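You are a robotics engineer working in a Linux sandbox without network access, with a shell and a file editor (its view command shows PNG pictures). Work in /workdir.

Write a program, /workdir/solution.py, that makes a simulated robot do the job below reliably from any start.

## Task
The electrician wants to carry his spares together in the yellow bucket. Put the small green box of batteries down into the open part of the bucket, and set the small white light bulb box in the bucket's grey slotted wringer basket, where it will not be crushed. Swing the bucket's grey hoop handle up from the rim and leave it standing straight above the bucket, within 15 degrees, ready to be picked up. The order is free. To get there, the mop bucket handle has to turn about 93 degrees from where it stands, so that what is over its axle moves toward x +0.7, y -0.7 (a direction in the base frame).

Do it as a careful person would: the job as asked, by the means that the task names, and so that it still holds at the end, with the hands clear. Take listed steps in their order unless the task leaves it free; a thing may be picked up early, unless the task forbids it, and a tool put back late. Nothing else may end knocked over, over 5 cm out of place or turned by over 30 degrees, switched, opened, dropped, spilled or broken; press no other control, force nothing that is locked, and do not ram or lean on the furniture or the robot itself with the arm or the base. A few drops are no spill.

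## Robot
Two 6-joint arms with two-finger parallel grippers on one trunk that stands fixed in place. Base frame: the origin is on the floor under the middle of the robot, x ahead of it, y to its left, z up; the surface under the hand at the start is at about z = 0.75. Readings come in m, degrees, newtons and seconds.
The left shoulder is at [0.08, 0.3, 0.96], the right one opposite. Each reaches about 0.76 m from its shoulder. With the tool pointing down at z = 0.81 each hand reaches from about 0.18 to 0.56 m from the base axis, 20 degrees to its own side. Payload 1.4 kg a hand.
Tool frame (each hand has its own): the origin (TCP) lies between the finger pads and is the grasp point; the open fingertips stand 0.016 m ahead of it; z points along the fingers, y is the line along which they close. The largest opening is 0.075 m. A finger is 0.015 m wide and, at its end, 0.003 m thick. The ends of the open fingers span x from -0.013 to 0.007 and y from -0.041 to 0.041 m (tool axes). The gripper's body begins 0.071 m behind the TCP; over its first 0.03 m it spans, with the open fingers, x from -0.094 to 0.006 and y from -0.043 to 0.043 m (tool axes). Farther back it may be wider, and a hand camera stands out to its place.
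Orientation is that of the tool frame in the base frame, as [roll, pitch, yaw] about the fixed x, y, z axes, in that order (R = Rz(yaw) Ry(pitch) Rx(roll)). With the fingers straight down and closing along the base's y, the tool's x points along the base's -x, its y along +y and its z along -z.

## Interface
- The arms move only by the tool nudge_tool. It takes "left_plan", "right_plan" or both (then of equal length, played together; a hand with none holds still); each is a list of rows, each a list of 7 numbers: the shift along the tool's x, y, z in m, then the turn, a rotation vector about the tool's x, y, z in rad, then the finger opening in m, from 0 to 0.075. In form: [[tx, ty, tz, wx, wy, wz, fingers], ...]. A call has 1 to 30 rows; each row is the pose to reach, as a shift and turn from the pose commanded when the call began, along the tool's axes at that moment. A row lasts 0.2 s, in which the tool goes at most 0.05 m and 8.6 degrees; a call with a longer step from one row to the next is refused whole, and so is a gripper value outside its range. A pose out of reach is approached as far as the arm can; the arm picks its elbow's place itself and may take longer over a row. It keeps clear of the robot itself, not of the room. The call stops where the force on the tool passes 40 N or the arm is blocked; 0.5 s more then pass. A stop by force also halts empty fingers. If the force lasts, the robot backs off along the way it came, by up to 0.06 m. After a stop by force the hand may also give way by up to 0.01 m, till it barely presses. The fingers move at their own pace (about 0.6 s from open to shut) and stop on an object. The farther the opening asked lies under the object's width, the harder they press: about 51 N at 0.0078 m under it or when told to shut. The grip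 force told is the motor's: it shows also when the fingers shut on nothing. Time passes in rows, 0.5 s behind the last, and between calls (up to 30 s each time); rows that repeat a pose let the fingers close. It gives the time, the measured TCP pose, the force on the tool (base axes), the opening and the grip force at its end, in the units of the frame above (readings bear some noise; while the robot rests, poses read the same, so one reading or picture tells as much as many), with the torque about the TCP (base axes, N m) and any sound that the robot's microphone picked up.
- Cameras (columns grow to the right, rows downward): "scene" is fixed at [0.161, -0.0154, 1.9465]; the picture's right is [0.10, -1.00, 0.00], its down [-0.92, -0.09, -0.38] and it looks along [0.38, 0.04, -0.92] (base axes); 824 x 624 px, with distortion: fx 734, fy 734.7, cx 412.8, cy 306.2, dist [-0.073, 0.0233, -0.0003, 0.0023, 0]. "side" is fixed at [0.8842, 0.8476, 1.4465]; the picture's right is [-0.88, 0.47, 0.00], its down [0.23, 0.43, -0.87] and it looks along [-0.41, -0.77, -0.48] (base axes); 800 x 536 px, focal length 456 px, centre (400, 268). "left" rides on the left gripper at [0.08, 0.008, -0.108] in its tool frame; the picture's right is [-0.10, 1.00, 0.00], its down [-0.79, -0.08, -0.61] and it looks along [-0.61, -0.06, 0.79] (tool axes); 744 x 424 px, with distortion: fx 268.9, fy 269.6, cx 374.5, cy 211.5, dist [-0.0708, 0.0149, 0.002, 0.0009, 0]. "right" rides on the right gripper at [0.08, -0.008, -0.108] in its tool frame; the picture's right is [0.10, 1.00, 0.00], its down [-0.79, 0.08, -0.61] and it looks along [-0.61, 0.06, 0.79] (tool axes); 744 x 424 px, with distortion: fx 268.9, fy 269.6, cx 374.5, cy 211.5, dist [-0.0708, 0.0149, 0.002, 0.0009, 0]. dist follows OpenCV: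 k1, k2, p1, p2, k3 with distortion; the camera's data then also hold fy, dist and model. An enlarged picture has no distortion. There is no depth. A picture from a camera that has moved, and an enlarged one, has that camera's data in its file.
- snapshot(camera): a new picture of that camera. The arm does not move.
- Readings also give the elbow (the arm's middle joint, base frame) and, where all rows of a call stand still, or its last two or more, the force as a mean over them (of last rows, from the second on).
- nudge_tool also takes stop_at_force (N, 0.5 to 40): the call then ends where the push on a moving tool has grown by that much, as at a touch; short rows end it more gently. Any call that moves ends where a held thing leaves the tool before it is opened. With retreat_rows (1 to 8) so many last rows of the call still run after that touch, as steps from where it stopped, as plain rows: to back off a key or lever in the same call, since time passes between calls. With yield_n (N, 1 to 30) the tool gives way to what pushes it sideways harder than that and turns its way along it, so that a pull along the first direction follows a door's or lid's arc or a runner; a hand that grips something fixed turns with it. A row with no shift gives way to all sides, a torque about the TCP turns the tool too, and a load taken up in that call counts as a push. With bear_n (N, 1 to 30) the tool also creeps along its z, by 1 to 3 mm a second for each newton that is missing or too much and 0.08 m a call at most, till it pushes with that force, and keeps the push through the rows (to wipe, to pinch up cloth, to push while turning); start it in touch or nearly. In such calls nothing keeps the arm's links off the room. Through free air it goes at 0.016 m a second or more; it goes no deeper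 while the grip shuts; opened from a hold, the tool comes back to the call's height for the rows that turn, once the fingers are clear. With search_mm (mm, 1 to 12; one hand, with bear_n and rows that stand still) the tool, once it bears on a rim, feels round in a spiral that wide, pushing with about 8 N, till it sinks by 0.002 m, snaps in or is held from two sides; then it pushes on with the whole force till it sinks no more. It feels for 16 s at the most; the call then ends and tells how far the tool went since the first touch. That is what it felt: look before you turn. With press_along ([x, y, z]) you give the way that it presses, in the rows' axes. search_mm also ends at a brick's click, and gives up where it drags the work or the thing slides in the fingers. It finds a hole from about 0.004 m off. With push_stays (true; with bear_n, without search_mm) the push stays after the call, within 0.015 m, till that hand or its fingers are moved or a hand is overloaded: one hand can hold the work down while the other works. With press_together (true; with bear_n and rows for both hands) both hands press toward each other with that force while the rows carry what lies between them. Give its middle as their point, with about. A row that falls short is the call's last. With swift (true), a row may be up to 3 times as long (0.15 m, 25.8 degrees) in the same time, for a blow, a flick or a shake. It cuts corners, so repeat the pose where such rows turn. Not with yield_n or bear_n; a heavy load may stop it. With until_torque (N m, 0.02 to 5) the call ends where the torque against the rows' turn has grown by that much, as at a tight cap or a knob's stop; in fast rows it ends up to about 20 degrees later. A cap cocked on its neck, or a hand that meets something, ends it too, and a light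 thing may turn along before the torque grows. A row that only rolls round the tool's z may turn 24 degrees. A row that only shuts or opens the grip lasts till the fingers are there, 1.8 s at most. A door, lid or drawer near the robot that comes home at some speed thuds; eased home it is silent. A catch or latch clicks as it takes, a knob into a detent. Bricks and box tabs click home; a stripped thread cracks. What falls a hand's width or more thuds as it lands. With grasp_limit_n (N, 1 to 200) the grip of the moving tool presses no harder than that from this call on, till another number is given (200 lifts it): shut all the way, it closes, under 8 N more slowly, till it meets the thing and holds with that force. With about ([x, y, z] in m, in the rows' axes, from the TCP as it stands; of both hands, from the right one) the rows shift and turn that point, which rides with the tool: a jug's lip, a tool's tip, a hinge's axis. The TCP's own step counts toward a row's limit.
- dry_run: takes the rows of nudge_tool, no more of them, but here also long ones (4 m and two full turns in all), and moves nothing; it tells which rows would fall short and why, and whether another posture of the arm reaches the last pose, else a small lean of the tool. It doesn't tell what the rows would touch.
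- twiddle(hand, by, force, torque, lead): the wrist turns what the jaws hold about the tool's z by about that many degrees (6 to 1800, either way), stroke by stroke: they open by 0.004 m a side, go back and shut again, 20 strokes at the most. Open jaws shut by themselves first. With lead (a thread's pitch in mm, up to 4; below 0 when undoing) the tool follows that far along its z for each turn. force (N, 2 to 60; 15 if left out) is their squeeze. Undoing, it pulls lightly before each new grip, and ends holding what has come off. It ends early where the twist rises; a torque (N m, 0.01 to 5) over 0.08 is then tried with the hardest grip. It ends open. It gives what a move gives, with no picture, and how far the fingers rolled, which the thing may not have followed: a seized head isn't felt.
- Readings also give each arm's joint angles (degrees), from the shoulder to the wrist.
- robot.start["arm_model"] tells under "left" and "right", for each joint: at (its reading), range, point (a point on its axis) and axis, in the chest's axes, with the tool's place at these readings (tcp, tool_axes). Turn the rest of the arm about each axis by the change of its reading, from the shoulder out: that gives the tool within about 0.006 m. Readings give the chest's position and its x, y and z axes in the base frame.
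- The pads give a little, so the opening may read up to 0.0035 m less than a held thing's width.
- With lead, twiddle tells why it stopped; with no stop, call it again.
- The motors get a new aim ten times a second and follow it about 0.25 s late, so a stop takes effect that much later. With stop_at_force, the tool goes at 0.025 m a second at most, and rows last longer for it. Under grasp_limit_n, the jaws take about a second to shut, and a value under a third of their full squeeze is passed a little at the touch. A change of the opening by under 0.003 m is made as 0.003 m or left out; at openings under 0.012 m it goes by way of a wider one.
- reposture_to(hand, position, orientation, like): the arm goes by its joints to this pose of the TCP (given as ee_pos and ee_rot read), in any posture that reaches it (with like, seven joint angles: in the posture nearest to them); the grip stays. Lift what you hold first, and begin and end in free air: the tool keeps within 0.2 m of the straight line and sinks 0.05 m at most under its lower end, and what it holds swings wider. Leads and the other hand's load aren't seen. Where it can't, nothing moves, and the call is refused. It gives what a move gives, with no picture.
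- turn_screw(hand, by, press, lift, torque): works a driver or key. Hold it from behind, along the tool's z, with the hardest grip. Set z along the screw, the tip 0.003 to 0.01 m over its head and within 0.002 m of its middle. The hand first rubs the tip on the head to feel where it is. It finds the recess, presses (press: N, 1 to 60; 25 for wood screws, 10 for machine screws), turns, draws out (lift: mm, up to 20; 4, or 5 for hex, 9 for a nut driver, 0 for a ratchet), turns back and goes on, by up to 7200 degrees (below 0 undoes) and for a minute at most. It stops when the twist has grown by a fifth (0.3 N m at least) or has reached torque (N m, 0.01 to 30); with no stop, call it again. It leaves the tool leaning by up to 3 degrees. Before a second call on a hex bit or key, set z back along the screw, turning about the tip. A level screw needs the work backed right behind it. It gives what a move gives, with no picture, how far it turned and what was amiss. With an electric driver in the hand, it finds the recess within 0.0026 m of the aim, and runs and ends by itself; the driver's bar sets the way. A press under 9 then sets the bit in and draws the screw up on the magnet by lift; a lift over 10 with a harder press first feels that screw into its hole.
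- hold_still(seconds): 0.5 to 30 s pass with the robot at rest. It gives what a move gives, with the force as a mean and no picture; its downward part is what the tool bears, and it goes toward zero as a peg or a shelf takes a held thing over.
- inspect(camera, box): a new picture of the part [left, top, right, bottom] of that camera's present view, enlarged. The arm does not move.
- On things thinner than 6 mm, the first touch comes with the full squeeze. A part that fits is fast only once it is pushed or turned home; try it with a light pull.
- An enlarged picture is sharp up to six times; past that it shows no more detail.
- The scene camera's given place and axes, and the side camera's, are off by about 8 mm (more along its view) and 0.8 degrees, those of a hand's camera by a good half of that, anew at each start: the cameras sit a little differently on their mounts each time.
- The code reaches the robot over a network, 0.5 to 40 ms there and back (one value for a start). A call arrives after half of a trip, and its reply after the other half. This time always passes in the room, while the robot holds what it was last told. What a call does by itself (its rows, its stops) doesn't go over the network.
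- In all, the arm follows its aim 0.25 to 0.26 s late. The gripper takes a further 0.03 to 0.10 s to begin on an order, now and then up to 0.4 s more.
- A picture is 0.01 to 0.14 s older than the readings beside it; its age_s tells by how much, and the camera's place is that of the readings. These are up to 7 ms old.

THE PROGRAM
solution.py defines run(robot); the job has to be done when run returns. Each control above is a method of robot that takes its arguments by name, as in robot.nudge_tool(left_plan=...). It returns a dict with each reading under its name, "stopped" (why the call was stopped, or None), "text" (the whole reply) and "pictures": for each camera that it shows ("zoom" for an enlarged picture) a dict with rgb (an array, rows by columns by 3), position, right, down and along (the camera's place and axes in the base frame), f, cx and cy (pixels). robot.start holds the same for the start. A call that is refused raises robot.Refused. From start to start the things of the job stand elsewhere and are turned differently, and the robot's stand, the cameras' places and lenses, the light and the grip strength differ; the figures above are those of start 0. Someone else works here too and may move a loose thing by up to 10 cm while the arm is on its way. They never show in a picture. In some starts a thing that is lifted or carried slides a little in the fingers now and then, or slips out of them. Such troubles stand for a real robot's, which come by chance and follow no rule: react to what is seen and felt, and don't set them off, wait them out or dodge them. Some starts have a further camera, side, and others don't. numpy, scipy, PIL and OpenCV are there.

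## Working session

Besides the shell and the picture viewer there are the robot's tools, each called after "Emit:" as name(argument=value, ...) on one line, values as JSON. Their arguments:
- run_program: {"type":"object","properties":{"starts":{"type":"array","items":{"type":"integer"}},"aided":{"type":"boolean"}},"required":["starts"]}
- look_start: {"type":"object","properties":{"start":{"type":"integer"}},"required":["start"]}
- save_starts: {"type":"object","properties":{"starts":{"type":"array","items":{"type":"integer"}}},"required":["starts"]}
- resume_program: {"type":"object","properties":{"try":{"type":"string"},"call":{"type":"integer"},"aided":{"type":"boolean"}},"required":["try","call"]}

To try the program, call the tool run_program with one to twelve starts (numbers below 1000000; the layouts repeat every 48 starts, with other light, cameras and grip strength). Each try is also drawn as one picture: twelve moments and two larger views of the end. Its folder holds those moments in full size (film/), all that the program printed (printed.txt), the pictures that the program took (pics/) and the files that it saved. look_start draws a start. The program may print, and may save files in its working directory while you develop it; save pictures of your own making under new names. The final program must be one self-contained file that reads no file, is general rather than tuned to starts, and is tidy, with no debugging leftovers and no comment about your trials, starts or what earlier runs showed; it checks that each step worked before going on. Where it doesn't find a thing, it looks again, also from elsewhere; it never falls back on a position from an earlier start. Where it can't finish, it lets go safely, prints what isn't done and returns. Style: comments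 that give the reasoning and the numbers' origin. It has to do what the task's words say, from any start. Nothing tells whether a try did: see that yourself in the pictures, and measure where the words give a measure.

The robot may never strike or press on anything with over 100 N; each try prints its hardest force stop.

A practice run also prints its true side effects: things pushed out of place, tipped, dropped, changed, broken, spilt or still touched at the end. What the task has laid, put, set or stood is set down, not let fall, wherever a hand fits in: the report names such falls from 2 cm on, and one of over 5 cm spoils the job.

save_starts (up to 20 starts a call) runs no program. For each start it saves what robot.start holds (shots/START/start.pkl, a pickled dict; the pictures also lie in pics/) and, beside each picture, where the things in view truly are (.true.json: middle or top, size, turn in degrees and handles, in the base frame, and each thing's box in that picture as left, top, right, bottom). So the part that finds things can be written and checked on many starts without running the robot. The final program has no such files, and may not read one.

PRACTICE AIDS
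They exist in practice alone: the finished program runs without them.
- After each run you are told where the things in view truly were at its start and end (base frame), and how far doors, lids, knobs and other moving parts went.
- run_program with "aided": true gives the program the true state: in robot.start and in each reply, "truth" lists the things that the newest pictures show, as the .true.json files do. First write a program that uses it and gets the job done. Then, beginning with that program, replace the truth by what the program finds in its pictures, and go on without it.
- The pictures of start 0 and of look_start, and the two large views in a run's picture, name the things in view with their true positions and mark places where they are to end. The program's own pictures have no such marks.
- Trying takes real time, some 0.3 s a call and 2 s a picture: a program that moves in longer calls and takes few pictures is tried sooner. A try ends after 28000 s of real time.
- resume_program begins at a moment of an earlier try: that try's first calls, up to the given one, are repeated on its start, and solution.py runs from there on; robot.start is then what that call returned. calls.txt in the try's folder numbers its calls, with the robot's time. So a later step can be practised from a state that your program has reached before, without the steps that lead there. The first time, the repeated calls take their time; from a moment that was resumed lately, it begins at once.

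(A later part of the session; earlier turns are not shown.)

```bash
cd /workdir/dev; cat src/h_job.py
```

```text
# ---------------------------------------------------------------- the job

FORK = 0.025  # an opening at which the hoop's band lies loosely between the fingers


class Job:
    """The steps of the job. Each may be begun again after a Trouble, from whatever state that has left."""

    def __init__(self, robot):
        self.robot, self.scene = robot, Scene()
        self.left, self.right = self.arms = [Arm(robot, name, self.scene) for name in ("left", "right")]
        self.home = None  # the bucket's place before it was swung
        self.spots = {}  # where each box was first seen: that is free table for certain
        self.seen = {}  # each box's pose when it was last seen on the table
        self.hoop_radius = 0.1455  # of the fingertips on the lying hoop: midway between the lip and the band's edge

    # ------------------------------------------------------------ looking

    def overview(self):
        """A picture from the scene camera, with the arms marked as covering it."""
        picture = self.scene.fixed_picture(self.robot.snapshot(camera="scene")["pictures"]["scene"])
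        for arm in self.arms:
            picture.hide(apply(inverse(self.scene.camera(picture)), body(arm.joints, arm.side, arm.hand)))
        return picture

    def pictures_from_above(self):
        """Yields pictures of the table: from the scene camera with the arms out of its way, then from the hands."""
        for arm in self.arms:
            arm.park()
        yield self.overview()
        for arm in self.arms:
            for swing in (0, 35):
                arm.travel(forward(np.array([swing, 0, 70, 65, 90, 0]), arm.side))
                yield arm.look()
            arm.park()

    def find_bucket(self):
        """Finds the bucket wherever it stands, and returns the picture that shows it."""
        scene = self.scene
        for picture in self.pictures_from_above():
            believed, guess = scene["bucket"], bucket_guess(picture, scene.camera(picture))
            guess[2] = believed[2] + wrap(guess[2] - believed[2])
            for place in (guess, believed):
                scene.expect_bucket(place, (0.02, 0.02, 12))
                if scene.measure_bucket(picture):
                    return picture
        raise Trouble("the bucket is not to be seen")

    def glance(self, arm):
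        """Measures the bucket from a hand, and tells whether it showed as believed.

        The joints' offsets change a little with posture and load, so the newest view is given more weight.
        """
        self.scene.loosen(arm.name, (0.08, 0.1, 0.1, 0.2, 0.2, 0.2))
        self.scene.loosen("bucket", (0.001, 0.001, 0.3))
        return self.scene.measure_bucket(arm.look())

    def confirm_bucket(self, arm):
        if not self.glance(arm):
            raise Trouble("the bucket is not where it was")

    def calibrate(self):
        """Shows each hand the bucket in postures that differ enough to tell its joints' offsets apart."""
        self.find_bucket()
        for arm, views in ((self.left, ((20, 0), (0, 0), (-22, -60))), (self.right, ((0, 0), (22, 60)))):
            for aside, roll in views:
                view = view_of_bucket(arm.side, self.scene, aside, roll)
                if view is not None:
                    arm.travel(view)
                    self.confirm_bucket(arm)
            arm.park()

    def sightings(self, box, arm):
        """Yields poses at which the box seems to stand in the arm's reach, looking again and from elsewhere for each."""
        for picture in self.pictures_from_above():
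            camera = self.scene.camera(self.scene.hide_bucket(picture))
            found = box.candidates(picture, camera, shoulder(arm.side), 0.85)
            if picture.fixed:
                found = self.enlarged(box, picture, [at[:3, 3] for _, at in found])
            best = cheapest((-likeness, at) for likeness, at in found if likeness > LIKE)
            if best is not None:
                yield best

    def enlarged(self, box, picture, places):
        """The box's likeliest poses in enlarged parts of the scene camera's picture, round four places at most."""
        found = []
        for _ in range(4):
            if not places or any(likeness > SURE for likeness, _ in found):
                break
            middle = picture.project(apply(inverse(self.scene.camera(picture)), places[0]))
            low = np.clip(middle - [80, 60], 0, np.array(picture.size[::-1]) - [161, 121]).astype(int)
            reply = self.robot.inspect(camera="scene", box=[int(v) for v in (*low, *(low + [160, 120]))])
            zoom = self.scene.fixed_picture(reply["pictures"]["zoom"])
            found += box.candidates(zoom, self.scene.camera(zoom), places[0], 0.03)
            places = [place for place in places if np.linalg.norm(place - places[0]) > 0.03]
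        return found

    def see_box(self, box, arm, believed):
        picture = self.scene.hide_bucket(arm.look())
        return box.close_up(picture, self.scene.camera(picture), believed)

    def find_box(self, box, arm):
        """The box's pose as the arm's camera sees it from near by: where it was seen last, or else anywhere."""
        arm.open(OPEN)
        last = [self.seen.pop(box)] if box in self.seen else []
        for guess in chain(last, islice(self.sightings(box, arm), 1), self.sightings(box, arm)):
            view = view_of_box(guess, arm.side, self.scene)
            if view is not None:
                arm.travel(view)
                at = self.see_box(box, arm, guess)
                if at is not None:
                    self.spots.setdefault(box, at[:3, 3])
                    self.seen[box] = at
                    return at
        raise Trouble(f"the {box.name} is not to be seen on the table")

    # ------------------------------------------------------------ the boxes

    def handle(self, box, arm, at):
        """Lifts the box off the table, or else turns it by a push so that it can be taken. Tells whether it is held."""
        def plan(at):
            grasp = grasp_of_box(box, at, arm.side, self.scene)
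            tools = grasp or turning_push(box, at, arm.side, self.scene)
            if tools is None:
                raise Trouble(f"the {box.name} is out of reach")
            return grasp is not None, tools

        arm.travel(plan(at)[1][0])
        before, at = at, self.see_box(box, arm, at)
        if at is None or apart(before, at)[0] > 0.02:
            return False  # it has been moved meanwhile
        graspable, tools = plan(at)
        arm.reach(tools[0])
        arm.way_in = [arm.joints]
        if not graspable:
            arm.open(0.0)
            arm.reach(tools[1], pace=0.015)
            # Pushed off its middle, the box slides at about two thirds of its weight.
            arm.force = 0.65 * box.weight * unit((tools[2] - tools[1])[:3, 3])
            arm.line(*tools[2:], pace=0.006, free=False)
            arm.force = NO_FORCE
            arm.line(drawn_back(arm.tool, 0.03, 0.03))
            arm.withdraw()
            return False
        width = box.size[np.abs(tools[1][:3, 1] @ at[:3, :3]).argmax()]
        if arm.reach(tools[1], pace=0.012) > 0.01 or not arm.grip(box.force, width - 0.008, width + 0.005):
            arm.open(OPEN)
            arm.withdraw()
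            return False
        arm.box, arm.load, arm.force, arm.way_in = box, squared_up(at, arm.tool), box.weight * UP, []
        arm.line(drawn_back(arm.tool, 0.05, 0.01), pace=0.01)
        return True

    def pick(self, box, arm):
        for _ in range(6):
            if self.handle(box, arm, self.find_box(box, arm)):
                return
        raise Trouble(f"the {box.name} could not be taken")

    def put_back(self, arm):
        """Stands the held box where it was first seen, lying along the arm's reach, and lets go."""
        arm.look()
        tool = standing_on_table(arm.box, arm.load, self.spots[arm.box], arm.side, self.scene)
        arm.travel(shift(z=0.03) @ tool)
        arm.reach(shift(z=0.008) @ tool, pace=0.01)
        arm.set_down(tool, OPEN)
        arm.line(drawn_back(arm.tool, 0.015, 0.07))

    def line_up_battery(self):
        """Sees to it that the battery box can be taken also when the bucket has been swung toward it."""
        swung = self.scene.with_bucket_at(working_place(self.scene["bucket"]))
        for _ in range(5):
            at = self.find_box(BATTERY, self.left)
            if grasp_of_box(BATTERY, at, self.left.side, swung, gap=0.03):  # the swing ends 0.02 m off at the most
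                return
            if self.handle(BATTERY, self.left, at):
                return self.put_back(self.left)

    def lower(self, arm, berth, guess):
        """Sets the held box down in the bucket by a way near the tool poses guess, and withdraws."""
        scene, box = self.scene, arm.box
        arm.travel(forward(nearest(scene.bucket @ guess[:1], arm.side)[0], arm.side))
        self.confirm_bucket(arm)
        path, clearance = descent(arm, berth, guess)
        if clearance < -0.003:  # the soft arm gives way by so much at 1 N or so
            raise Trouble(f"there is no room to lower the {box.name}")
        way = inverse(scene.bucket) @ forward(path, arm.side)
        for k, leg in enumerate(np.split(way, range(3, len(way), 2))):
            if k in (1, 2):  # while the camera still sees the rim
                self.glance(arm)
            tools = scene.bucket @ leg
            joints = [joints_for(tool, arm.side) for tool in tools]
            arm.follow(joints, 0.014)
            if apart(arm.tool, tools[-1])[0] > 0.005:
                arm.line(tools[-1])
            height = box.surface(arm.tool @ arm.load)[:, 2].min() - berth.spot[2]
            if apart(arm.tool, tools[-1])[0] > 0.012 and height > 0.015:
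                raise Trouble(f"the hand is held up {height:.3f} m over the floor")
            arm.way_in += joints
        at = box.settled(tools[-1] @ arm.load)
        arm.set_down(tools[-1], arm.width + berth.slack)
        arm.back_off(4)
        picture = arm.look()
        seen = box.close_up(picture, scene.camera(picture), at, berth.spot[2])
        arm.withdraw()

    def stow_bulb(self):
        arm = self.right
        if not arm.box:
            self.pick(BULB, arm)
        radial = heading(apply(self.scene.bucket, IN_BASKET.spot) - shoulder(arm.side)) - self.scene["bucket"][2]
        self.lower(arm, IN_BASKET, np.array([pointing((BASKET, 0, z), radial, BULB.tilt) for z in np.linspace(1.15, 0.99, 7)]))

    def stow_battery(self):
        arm = self.left
        self.right.park()
        if not turned_to_left_arm(self.scene["bucket"]):
            if arm.box:
                self.put_back(arm)
            self.line_up_battery()
            self.home = self.scene["bucket"] if self.home is None else self.home
            self.swing(working_place(self.scene["bucket"]), turned_to_left_arm)
        if not arm.box:
            self.pick(BATTERY, arm)
        self.lower(arm, IN_OPEN_PART, WAY_DOWN)

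    # ------------------------------------------------------------ the bucket

    def swing(self, goal, good):
        """Drags the bucket by the lip of its open end toward the place goal, until good(its place)."""
        arm, scene = self.left, self.scene
        for _ in range(3):
            if good(scene["bucket"]):
                return
            pinch = lip_pinch(swing_route(scene["bucket"], goal), arm.side, scene.hoop)
            if pinch is None:
                raise Trouble("the bucket's lip is out of reach")
            arm.open(0.055)
            arm.travel(drawn_back(scene.bucket @ pinch, 0.04, 0.04))
            self.confirm_bucket(arm)
            arm.reach(drawn_back(scene.bucket @ pinch, *OVER_LIP))
            try:
                if arm.reach(scene.bucket @ pinch, pace=0.012) < 0.01 and arm.grip(200, 0.007, 0.022):
                    self.drag(pinch, goal)
            finally:
                arm.relax()
                arm.open(0.055)
                arm.line(drawn_back(arm.tool, 0.04, 0.025), pace=0.015)
            scene.loosen("bucket", (0.01, 0.01, 4))
            if not scene.measure_bucket(self.overview()):
                self.find_bucket()
        if not good(scene["bucket"]):
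            raise Trouble("the bucket does not follow the hand")

    def drag(self, pinch, goal):
        """Leads the pinched lip along the route, then beyond its end by what the bucket is seen to trail."""
        arm, scene, aim = self.left, self.scene, goal
        arm.line(*(swing_route(scene["bucket"], goal)[1:] @ pinch), pace=0.014, free=False)
        for left in (2, 1, 0):
            led = arm.tool @ inverse(pinch) @ shift(z=LIP[2])
            scene.expect_bucket((*led[:2, 3], goal[2] + wrap(heading(led[:3, 0]) - goal[2])), (0.02, 0.02, 8))
            if not left or not scene.measure_bucket(self.overview()) or at_place(scene["bucket"], goal, 0.01, 3):
                break
            aim = aim + np.clip(goal - scene["bucket"], (-0.025, -0.025, -8), (0.025, 0.025, 8))
            arm.line(standing(aim) @ pinch, pace=0.01, free=False)

    def swing_back(self):
        # The task lets things end 0.05 m and 30 degrees from where they stood: half of that will do.
        if self.home is not None:
            self.swing(self.home, lambda place: at_place(place, self.home, 0.025, 10))

    # ------------------------------------------------------------ the hoop

    def survey(self):
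        """Finds the bucket anew, and the angle of its hoop."""
        picture = self.find_bucket()
        angle = hoop_angle(picture, inverse(self.scene.camera(picture)) @ self.scene.bucket)
        self.scene.hoop = HOOP_AT_REST if angle > 65 else angle

    def lift_hoop(self):
        """Lifts the lying hoop by a third of its way, and leaves it resting on the lower fingertip."""
        arm, scene = self.left, self.scene

        def arc(first, last):
            return along_hoop(scene, arm.side, first, last, self.hoop_radius)

        arm.open(0.04)
        arm.travel(arc(HOOP_AT_REST, 80)[0] @ shift(z=-0.06))
        self.confirm_bucket(arm)
        arm.reach(arc(HOOP_AT_REST, 80)[0] @ shift(z=-0.02))
        self.glance(arm)
        arm.way_in = [arm.joints]
        arm.reach(arc(HOOP_AT_REST, 80)[0], within=0.0025, pace=0.008)
        # The band lies under the lip and stands out by 0.012 m only, so the fingertips take just its edge.
        if not arm.grip(15, 0.003, 0.02):
            self.hoop_radius -= 0.003
            arm.open(0.04)
            raise Trouble("the fingertips missed the hoop")
        arm.line(*arc(HOOP_AT_REST, 80), pace=0.008, free=False)
        if apart(arm.tool, arc(80, 80)[0])[0] > 0.02:
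            arm.line(arc(HOOP_AT_REST, 80)[0], pace=0.008, free=False)
            self.hoop_radius += 0.003
            arm.open(0.04)
            raise Trouble("the upper finger is caught under the lip")
        arm.way_in = []
        arm.line(*arc(80, 58), pace=0.01, free=False)
        arm.open(FORK)

    def push_hoop(self, first, last):
        arm, scene = self.left, self.scene
        # The band is 0.016 m wide: the fingertip pushes on its inner half, as it would drop a hoop that it passed over.
        arm.line(*along_hoop(scene, arm.side, first, last, HOOP[1] - 0.003, FORK), pace=0.008, free=False)

    def raise_hoop(self):
        """Pushes the hoop upright with one fingertip: a hold on the band would twist it and drag the bucket."""
        arm, scene = self.left, self.scene
        if scene.hoop > 65:
            self.lift_hoop()
            first = 62
        else:
            first = scene.hoop + 10
            arm.open(FORK)
            arm.travel(along_hoop(scene, arm.side, first, 0, HOOP[1] - 0.003, FORK)[0] @ shift(z=-0.05))
        self.push_hoop(first, 3)
        scene.hoop = 0
        arm.line(scene.bucket @ shift(0, 0.07, -0.01) @ inverse(scene.bucket) @ arm.tool, pace=0.012)
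        self.survey()
        if abs(scene.hoop) > 10:
            raise Trouble(f"the hoop stands {scene.hoop:.0f} degrees from upright")

    # ------------------------------------------------------------ the whole

    def attempt(self, what, step, tries):
        """Tries a step until it works, and tells whether it did. The hands are empty afterwards."""
        for k in range(tries):
            try:
                if k:
                    self.survey()
                step()
                return True
            except (Trouble, self.robot.Refused) as trouble:
                print(f"Trouble with {what}: {trouble}.")
        for arm in self.arms:
            if arm.box:
                try:
                    self.put_back(arm)
                except (Trouble, self.robot.Refused):
                    arm.open(OPEN)
        print(f"Not done: {what}.")
        return False

    def park(self):
        for arm in self.arms:
            arm.park()


def run(robot):
    job = Job(robot)
    if not job.attempt("finding the bucket, and so the whole job", job.calibrate, 3):
        return
    # The hoop comes last, since it stands in the way of the hands once it is up.
    done = [job.attempt("setting the bulb box in the basket", job.stow_bulb, 4),
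            job.attempt("putting the battery box in the bucket", job.stow_battery, 5),
            job.attempt("turning the bucket back", job.swing_back, 2),
            job.attempt("raising the hoop", job.raise_hoop, 4),
            job.attempt("taking the hands away", job.park, 2)]
    if all(done):
        print("Done: both boxes are in the bucket and its hoop stands upright.")
```

```bash
cd /workdir/dev; cat src/g_scene.py src/e_body.py
```

```text
# ---------------------------------------------------------------- what the robot knows

class Trouble(Exception):
    """A step has not come out as it should."""


class Scene:
    """One Gaussian belief about each arm's joint offsets, the scene camera's error and the bucket's place.

    The hands lie degrees from where they are read because each joint's zero is off. Every picture of
    the bucket tells of these offsets too, so after a few views a hand finds it within 2 mm or so.
    """
    PARTS = {"left": slice(0, 6), "right": slice(6, 12), "scene": slice(12, 18), "bucket": slice(18, 21)}
    # What the offsets do not explain of a camera's pose: 1.5 mm and 0.3 degrees, anew in each picture.
    VIEW_NOISE = np.diag([0.0015] * 3 + [0.005] * 3) ** 2

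    def __init__(self):
        joints = [0.6, 0.6, 0.6, 2, 2, 2]  # degrees: some mm at the shoulder, and the task's 2 to 6 at the hand
        camera = [0.004, 0.004, 0.009, 0.007, 0.007, 0.007]  # the task's 8 mm and 0.8 degrees, shared among the axes
        self.mean, self.cov = np.zeros(21), np.diag(joints + joints + camera + [1, 1, 180]) ** 2
        self.hoop = HOOP_AT_REST

    def __getitem__(self, part):
        return self.mean[self.PARTS[part]].copy()

    @property
    def bucket(self):
        return standing(self["bucket"])

    def loosen(self, part, spread):
        self.cov[self.PARTS[part], self.PARTS[part]] += np.diag(spread) ** 2

    def expect_bucket(self, place, spread):
        k = self.PARTS["bucket"]
        self.mean[k], self.cov[k], self.cov[:, k] = place, 0, 0
        self.loosen("bucket", spread)

    def with_bucket_at(self, place):
        other = Scene()
        other.mean[self.PARTS["bucket"]] = place
        return other

    def fixed_picture(self, data):
        told = told_pose(data)
        return Picture(data, lambda x: told @ nudged(x[self.PARTS["scene"]]), fixed=True)

    def camera(self, picture):
        return picture.camera(self.mean)

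    def measure_bucket(self, picture):
        """Learns from a picture of the bucket, and tells whether it shows the bucket about as believed."""
        def view_of(x):
            return inverse(picture.camera(x) @ nudged(x[-6:])) @ standing(x[self.PARTS["bucket"]])

        share, mean, cov = fit(bucket_shape(self.hoop), picture, view_of,
                               np.r_[self.mean, np.zeros(6)], block_diag(self.cov, self.VIEW_NOISE))
        if share < (0.55 if picture.fixed else 0.45):  # a true fit has 0.6 to 0.9 of its outline on edges
            return False
        self.mean, self.cov = mean[:-6], cov[:-6, :-6]
        return True

    def hide_bucket(self, picture):
        faces, _ = bucket_shape(self.hoop).draw(picture, inverse(self.camera(picture)) @ self.bucket)
        picture.hidden[faces >= 0] = 1
        return picture


# ---------------------------------------------------------------- an arm

NO_FORCE = np.zeros(3)
PARKED = np.array([-25.0, -10, 90, 50, 90, 0])  # high, and turned out of the scene camera's view of the table


def strides(path, side):
    """The length of each step of a path of joints. 170 degrees of the tool, or 300 of a joint, count as a metre."""
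    tools = forward(path, side)
    cosine = ((tools[1:, :3, :3] * tools[:-1, :3, :3]).sum((1, 2)) - 1) / 2
    return np.maximum.reduce([np.linalg.norm(np.diff(tools[:, :3, 3], axis=0), axis=1),
                              np.degrees(np.arccos(cosine.clip(-1, 1))) / 170, np.abs(np.diff(path, axis=0)).max(1) / 300])


def paced(path, side, pace):
    """Rows along a path of joints at pace m a row. Three rows to start and to stop keep the soft joints from swinging."""
    fine = blend(len(path), 20) @ path
    along = np.r_[0, strides(fine, side).cumsum()]
    rows = np.arange(int(along[-1] / pace) + 4) + 0.5
    speed = np.minimum(3, np.minimum(rows, rows[::-1]))
    return np.stack([np.interp(speed.cumsum() / speed.sum() * along[-1], along, q) for q in fine.T], 1)


class Arm:
    """Moves one arm by its true joints, making up for its offsets, its friction and its sag."""
    # Both are measured from how far the joints stay behind their aims: moving freely, and bearing a known weight.
    FRICTION = np.array([0.2, 0.7, 0.45, 0.35, 0.4, 0.35])  # degrees
    SOFTNESS = np.array([0.3, 0.3, 0.85, 3.3, 3.3, 3.3])  # degrees for each N m

    def __init__(self, robot, name, scene):
        self.robot, self.name, self.scene, self.side = robot, name, scene, 1 if name == "left" else -1
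        self.mount = calibrated_mount(Picture(robot.start["pictures"][name]), self.side)
        self.opening = OPEN
        self.widths = None  # the range of openings in which the fingers hold what they have gripped
        self.box, self.load = None, None  # the box in the hand, and its pose in the tool frame
        self.force = self.exerted = NO_FORCE  # what the tool is to exert in the next move, and did in the last
        self.way_in = []  # joints by which the hand came into a narrow place, and by which it has to leave
        self.take(robot.start)
        self.aim, self.lead = self.read, np.zeros(6)

    def take(self, reply):
        rotation = Rotation.from_euler("xyz", reply[f"{self.name}_ee_rot"], degrees=True).as_matrix()
        self.read = joints_for(pose(reply[f"{self.name}_ee_pos"], rotation), self.side)
        self.width = reply[f"{self.name}_grip_width"]

    @property
    def joints(self):
        return self.read + self.scene[self.name]

    @property
    def tool(self):
        return forward(self.joints, self.side)

    @property
    def hand(self):
        """Points on the hand and on the box in it, in the tool frame."""
        return np.vstack([hand_points(self.side, self.width)] + ([self.box.surface(self.load)] if self.box else []))

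    def look(self):
        """A picture from the hand. It also shows how a held box lies in the fingers now."""
        data = self.robot.snapshot(camera=self.name)["pictures"][self.name]
        read, part = self.read, Scene.PARTS[self.name]
        picture = Picture(data, lambda x: forward(read + x[part], self.side) @ self.mount)
        hide_hand(picture, self.mount, self.width)
        if self.box:
            self.load = self.box.in_hand(picture, self.mount, self.load)
            picture.hide(self.box.surface(inverse(self.mount) @ self.load, 0.002))
        return picture

    def send(self, aims, **options):
        """Plays rows of joint aims; raises Trouble if the arm is stopped or loses what it holds."""
        path = np.vstack([self.aim, aims])
        # A row may be 0.05 m and 8.6 degrees, and a call may have 30 rows.
        aims = np.vstack([np.linspace(a, b, int(far / 0.047) + 2)[1:]
                          for a, b, far in zip(path, path[1:], strides(path, self.side))])
        for part in np.split(aims, range(30, len(aims), 30)):
            back = inverse(forward(self.aim, self.side))
            rows = [[*map(float, step_of(back @ tool)), float(self.opening)] for tool in forward(part, self.side)]
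            reply = self.robot.nudge_tool(**{f"{self.name}_plan": rows}, **options)
            self.take(reply)
            self.aim, short = part[-1], "out of reach" in reply["text"]
            if reply["stopped"] or short:
                self.aim, self.lead, self.exerted = self.read, np.zeros(6), NO_FORCE  # the robot has given up that aim
            if self.widths and not self.widths[0] < self.width < self.widths[1]:
                self.widths, self.box, self.force = None, None, NO_FORCE
                raise Trouble(f"the {self.name} hand lost its hold")
            if reply["stopped"] or short:
                raise Trouble(f"the {self.name} arm was stopped: {reply['stopped'] or 'out of reach'}")

    def follow(self, path, pace, free=True):
        """Moves along a path of joints at pace m a row.

        The aims lead each joint by its friction, and by as much as it yields to the force on the tool.
        After a move through free air, the height that is missing corrects the force that bears the hand up.
        """
        rows, aims, before = paced(np.vstack([self.joints, path]), self.side, pace), [], self.joints
        for k, q in enumerate(rows):
            self.lead = np.clip(self.lead + 8 * (q - before), -self.FRICTION, self.FRICTION)
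            places = forward(np.vstack([q, q + np.degrees(1e-4) * np.eye(6)]), self.side)[:, :3, 3]
            force = self.exerted + (self.force - self.exerted) * min(1, (k + 1) / 4)
            torques = (places[1:] - places[0]) / 1e-4 @ force
            aims.append(within_range(q - self.scene[self.name] + self.lead + self.SOFTNESS * torques))
            before = q
        self.exerted = self.force
        self.send(aims)
        if free:
            # The hand sinks by up to 8 mm for each N, so this makes up for about half of what is missing.
            self.force = self.force + 70 * np.clip(places[0, 2] - self.tool[2, 3], -0.008, 0.008) * UP

    def line(self, *targets, pace=0.02, free=True):
        """Moves the tool straight to each of the poses in turn."""
        path, start = [], self.tool
        for target in targets:
            count, step = int(apart(start, target)[0] / 0.02) + 1, step_of(inverse(start) @ target)
            path += [joints_for(start @ nudged(step * (k + 1) / count), self.side) for k in range(count)]
            start = target
        self.follow(path, pace, free)

    def reach(self, target, within=0.004, pace=0.02):
        """Moves straight to a pose and trims what is left; tells by how much it is off in the end."""
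        for _ in range(3):
            self.line(target, pace=pace)
            off = apart(self.tool, target)[0]
            if off < within or off > 0.015:  # so far off, the hand has met something
                break
        return off

    def back_off(self, steps):
        self.follow(self.way_in[::-1][:steps], 0.02, free=False)
        del self.way_in[-steps:]

    def withdraw(self):
        """Leaves a narrow place by the way it came."""
        while self.way_in:
            self.back_off(5)

    def travel(self, tool):
        """Goes to a pose of the tool: directly if that is near and clear, else above all that stands on the table."""
        self.withdraw()
        ends = [self.joints, joints_for(tool, self.side)]
        direct = apart(self.tool, tool)[0] < 0.2 and clear(np.linspace(*ends, 12), self.side, self.hand, self.scene, 0.012)
        over = [above(q, self.side) for q in ends if not direct and forward(q, self.side)[2, 3] < OVER_ALL - 0.04]
        self.follow(over + ends[1:], 0.035 if self.box else 0.044)

    def park(self):
        if np.abs(self.joints - PARKED).max() > 8:
            self.travel(forward(PARKED, self.side))

    def relax(self):
        """Aims at where the arm is, so that it does not spring away when it lets go of what has held it back."""
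        self.lead = np.zeros(6)
        self.send(np.linspace(self.aim, within_range(self.read), 4)[1:])

    def grip(self, force, narrowest, widest):
        """Shuts the fingers, and tells whether they hold a thing of the right width."""
        self.opening = 0.0
        self.send([self.aim], grasp_limit_n=force)
        if self.width >= widest:  # the gripper may start late, and still be on its way
            self.send([self.aim] * 3)
        self.widths = (narrowest, widest) if narrowest < self.width < widest else None
        return self.widths is not None

    def open(self, opening):
        self.widths, self.box, self.force = None, None, NO_FORCE
        if opening != self.opening:
            self.opening = min(opening, OPEN)
            self.send([self.aim])

    def set_down(self, tool, opening):
        """Lets go of the box where it is believed to touch down: after aiming 6 mm lower, with its weight given up."""
        self.force = NO_FORCE
        self.line(shift(z=-0.006) @ tool, pace=0.005, free=False)
        self.open(opening)


# ---------------------------------------------------------------- the arm's build
# Joints q are the six that move, from the shoulder out; side is +1 for the left arm and -1 for
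# the right. Lengths and ranges are those of robot.start["arm_model"].

UPPER_ARM, FOREARM, WRIST, HAND = 0.264, (-0.06, 0, 0.245), 0.0739, (0.044, 0, 0.1665)
# The ranges less a few degrees. The elbow is straight at 14 degrees, where the arm cannot be steered,
# and from 164 degrees on the hand may meet the upper arm.
LOW, HIGH = np.array([-80, -85, 22, -86, 5, -115]), np.array([80, 115, 165, 86, 175, 115])


def shoulder(side):
    return np.array([0.06, 0.3 * side, 0.96])


def links(q, side):
    """The frames of the forearm's end, the wrist and the tool, for joints q or an array of them."""
    q = np.moveaxis(q, -1, 0)
    forearm = (pose(shoulder(side)) @ turn("z", -side * q[0]) @ shift(x=0.02) @ turn("y", q[1])
               @ shift(z=UPPER_ARM) @ turn("y", q[2]) @ pose(FOREARM))
    wrist = forearm @ turn("y", q[3]) @ shift(z=WRIST)
    return forearm, wrist, wrist @ turn("x", side * (90 - q[4])) @ turn("z", -side * q[5]) @ pose(HAND)


def forward(q, side):
    return links(q, side)[2]


def joints_for(tool, side):
    """The joints that give a tool pose; if it is too far, those of the straight arm."""
    wrist = apply(tool, np.negative(HAND)) - shoulder(side)
    swing = heading(wrist)
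    m = (turn("z", -swing) @ tool)[:3, :3]
    pitch = np.arctan2(m[0, 2], m[2, 2]) % (2 * np.pi)
    out, up = np.hypot(*wrist[:2]) - 0.02 - WRIST * np.sin(pitch), wrist[2] - WRIST * np.cos(pitch)
    lower = np.linalg.norm(FOREARM)
    bend = np.arccos(np.clip((out ** 2 + up ** 2 - UPPER_ARM ** 2 - lower ** 2) / (2 * UPPER_ARM * lower), -1, 1))
    q2 = np.arctan2(out, up) - np.arctan2(lower * np.sin(bend), UPPER_ARM + lower * np.cos(bend))
    q3 = bend - np.arctan2(FOREARM[0], FOREARM[2])
    return np.degrees([-side * np.radians(swing), q2, q3, pitch - q2 - q3,
                       np.pi / 2 + side * np.arcsin(m[1, 2].clip(-1, 1)), -side * np.arctan2(m[1, 0], m[1, 1])])


def leeway(q):
    """Degrees from the nearest end of a joint's range; below zero if out of reach."""
    return np.minimum(q - LOW, HIGH - q).min(-1)


def within_range(q):
    """Joints in their ranges. If the elbow has to bend more, its neighbours keep the hand's way and lean."""
    short = max(0, LOW[2] - q[2])
    return np.clip(q + short * np.array([0, -0.49, 1, -0.51, 0, 0]), LOW, HIGH)


def block(low, high, spacing):
    """Points on the surface of a box."""
    axes = [np.linspace(a, b, int(np.ceil((b - a) / spacing)) + 1) for a, b in zip(low, high)]
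    points = np.array(list(product(*axes)))
    return points[((points == points.min(0)) | (points == points.max(0))).any(1)]


def tube(radius, low, high):
    """Points on a tube along z."""
    t = np.radians(np.arange(0, 360, 36))
    heights = np.linspace(low, high, int((high - low) / 0.02) + 1)
    return np.vstack([np.stack([radius * np.cos(t), radius * np.sin(t), z + 0 * t], 1) for z in heights])


# The task gives the fingertips and the gripper's plate; the rest is measured from pictures of the arm.
FINGER = np.array([(x, thick, z) for z, back, thick in ((0.016, -0.013, 0.003), (-0.018, -0.044, 0.009),
                                                        (-0.057, -0.094, 0.024)) for x in (back, 0.007)])
PALM = np.vstack([block((-0.094, -0.044, -0.09), (0.006, 0.044, -0.071), 0.03),
                  block((-0.094, -0.015, -0.115), (-0.07, 0.015, -0.1), 0.05),
                  tube(0.029, -0.197, -0.09) + [-0.044, 0, 0]])
CAMERA = np.vstack([apply(shift(0.0885, 0.008, -0.119) @ turn("y", -37.7), block([-0.011] * 3, [0.011] * 3, 0.03)),
                    block((0, 0, -0.128), (0.075, 0.009, -0.12), 0.015)])
MOTORS = np.vstack([apply(turn("y", 90), tube(0.029, -0.088, -0.03)),
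                    block((-0.088, -0.016, -0.045), (-0.03, 0.016, -0.044), 0.05),
                    apply(shift(z=-WRIST) @ turn("x", 90), tube(0.034, -0.045, 0.045))])
SLEEVE = block((-0.01, -0.03, -0.18), (0.028, 0.03, -0.03), 0.03)


def hand_points(side, opening):
    """Points on the hand in the tool frame; with no opening given, without the fingers."""
    fingers = [] if opening is None else [(FINGER + [0, opening / 2, 0]) * [1, sign, 1] for sign in (-1, 1)]
    return np.vstack([PALM, CAMERA * [1, side, 1], *fingers])


def body(q, side, hand):
    """Where the forearm, the wrist and the points hand of the tool frame are at joints q."""
    return np.concatenate([apply(frame, points) for frame, points in zip(links(q, side), (SLEEVE, MOTORS, hand))], -2)


def own_gap(points, side):
    """How far points are from the shoulder's motor and the beam under it, as dry_run maps them."""
    x, y, z = np.moveaxis(points - shoulder(side), -1, 0)
    return np.minimum(np.sqrt(x ** 2 + y ** 2 + z.clip(0) ** 2) - 0.075, beyond_corner(x - 0.075, z + 0.06))


def told_mount(side):
    """A hand camera's pose in its tool frame, as the task gives it."""
    along = unit(np.array([-0.6092, -0.06 * side, 0.7908]))
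    down = unit(np.cross(along, [-0.098 * side, 0.995, 0]))
    return pose((0.08, 0.008 * side, -0.108), np.stack([np.cross(down, along), down, along], 1))


class Fingers:
    """The outline of the open fingers as their own camera sees it: a target to calibrate that camera."""
    # Chains of corners, measured from many hand pictures: (x, distance outside the pad, z) in the
    # tool frame. The first chains belong to the finger away from the camera's side, the others to the near one.
    FAR = ([(.0058, .003, .016), (.0062, .0075, -.0121), (.0066, .0246, -.054), (.0067, .0246, -.0618)],
           [(.004, 0, .016), (-.0076, 0, .015), (-.0454, 0, -.0397)],
           [(.0006, -.0017, -.0711), (-.0009, -.0326, -.0703)])
    NEAR = ([(.0051, .0031, .016), (.006, .0073, -.0114), (.0053, .0237, -.0491), (.0039, .0249, -.0651)],
            [(-.0078, 0, .0158), (-.0411, 0, -.0378)],
            [(.0069, -.032, -.064), (.0069, -.013, -.0641)])

    def __init__(self, side):
        chains = [(np.array(corners) + [0, OPEN / 2, 0]) * [1, sign * side, 1]
                  for sign, group in ((-1, self.FAR), (1, self.NEAR)) for corners in group]
        start, along = np.vstack([c[:-1] for c in chains]), np.vstack([np.diff(c, axis=0) for c in chains])
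        self.along = along.repeat(8, 0)
        self.points = start.repeat(8, 0) + self.along * np.tile(np.linspace(0.12, 0.88, 8), len(start))[:, None]

    def outline(self, picture, view):
        here, ahead = (picture.project(apply(view, self.points + d * self.along)) for d in (0, 0.01))
        return self.points, unit(ahead - here)[:, ::-1] * [1, -1], np.zeros(len(here), bool)


def calibrated_mount(picture, side):
    """The camera's true pose in its tool frame, from a picture of the open fingers."""
    told = told_mount(side)
    spread = np.diag([0.003, 0.003, 0.006, 0.005, 0.005, 0.005]) ** 2  # a good half of the fixed cameras' error
    share, step, _ = fit(Fingers(side), picture, lambda x: inverse(told @ nudged(x)), np.zeros(6), spread, tries=3)
    return told @ nudged(step) if share > 0.5 else told


def hide_hand(picture, mount, opening):
    """Marks the part of a hand's picture that its own fingers and palm cover."""
    finger = np.array([(.009, -.002, .019), (.009, .006, .019), (.009, .028, -.05), (.009, .028, -.075),
                       (-.012, -.002, .019), (-.09, -.002, -.06), (.009, -.002, -.075)]) + [0, opening / 2, 0]
    palm = [(.009, -.06, -.06), (.009, .06, -.06), (.02, .06, -.11), (.02, -.06, -.11)]
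    for part in (finger, finger * [1, -1, 1], palm):
        picture.hide(apply(inverse(mount), part))
```

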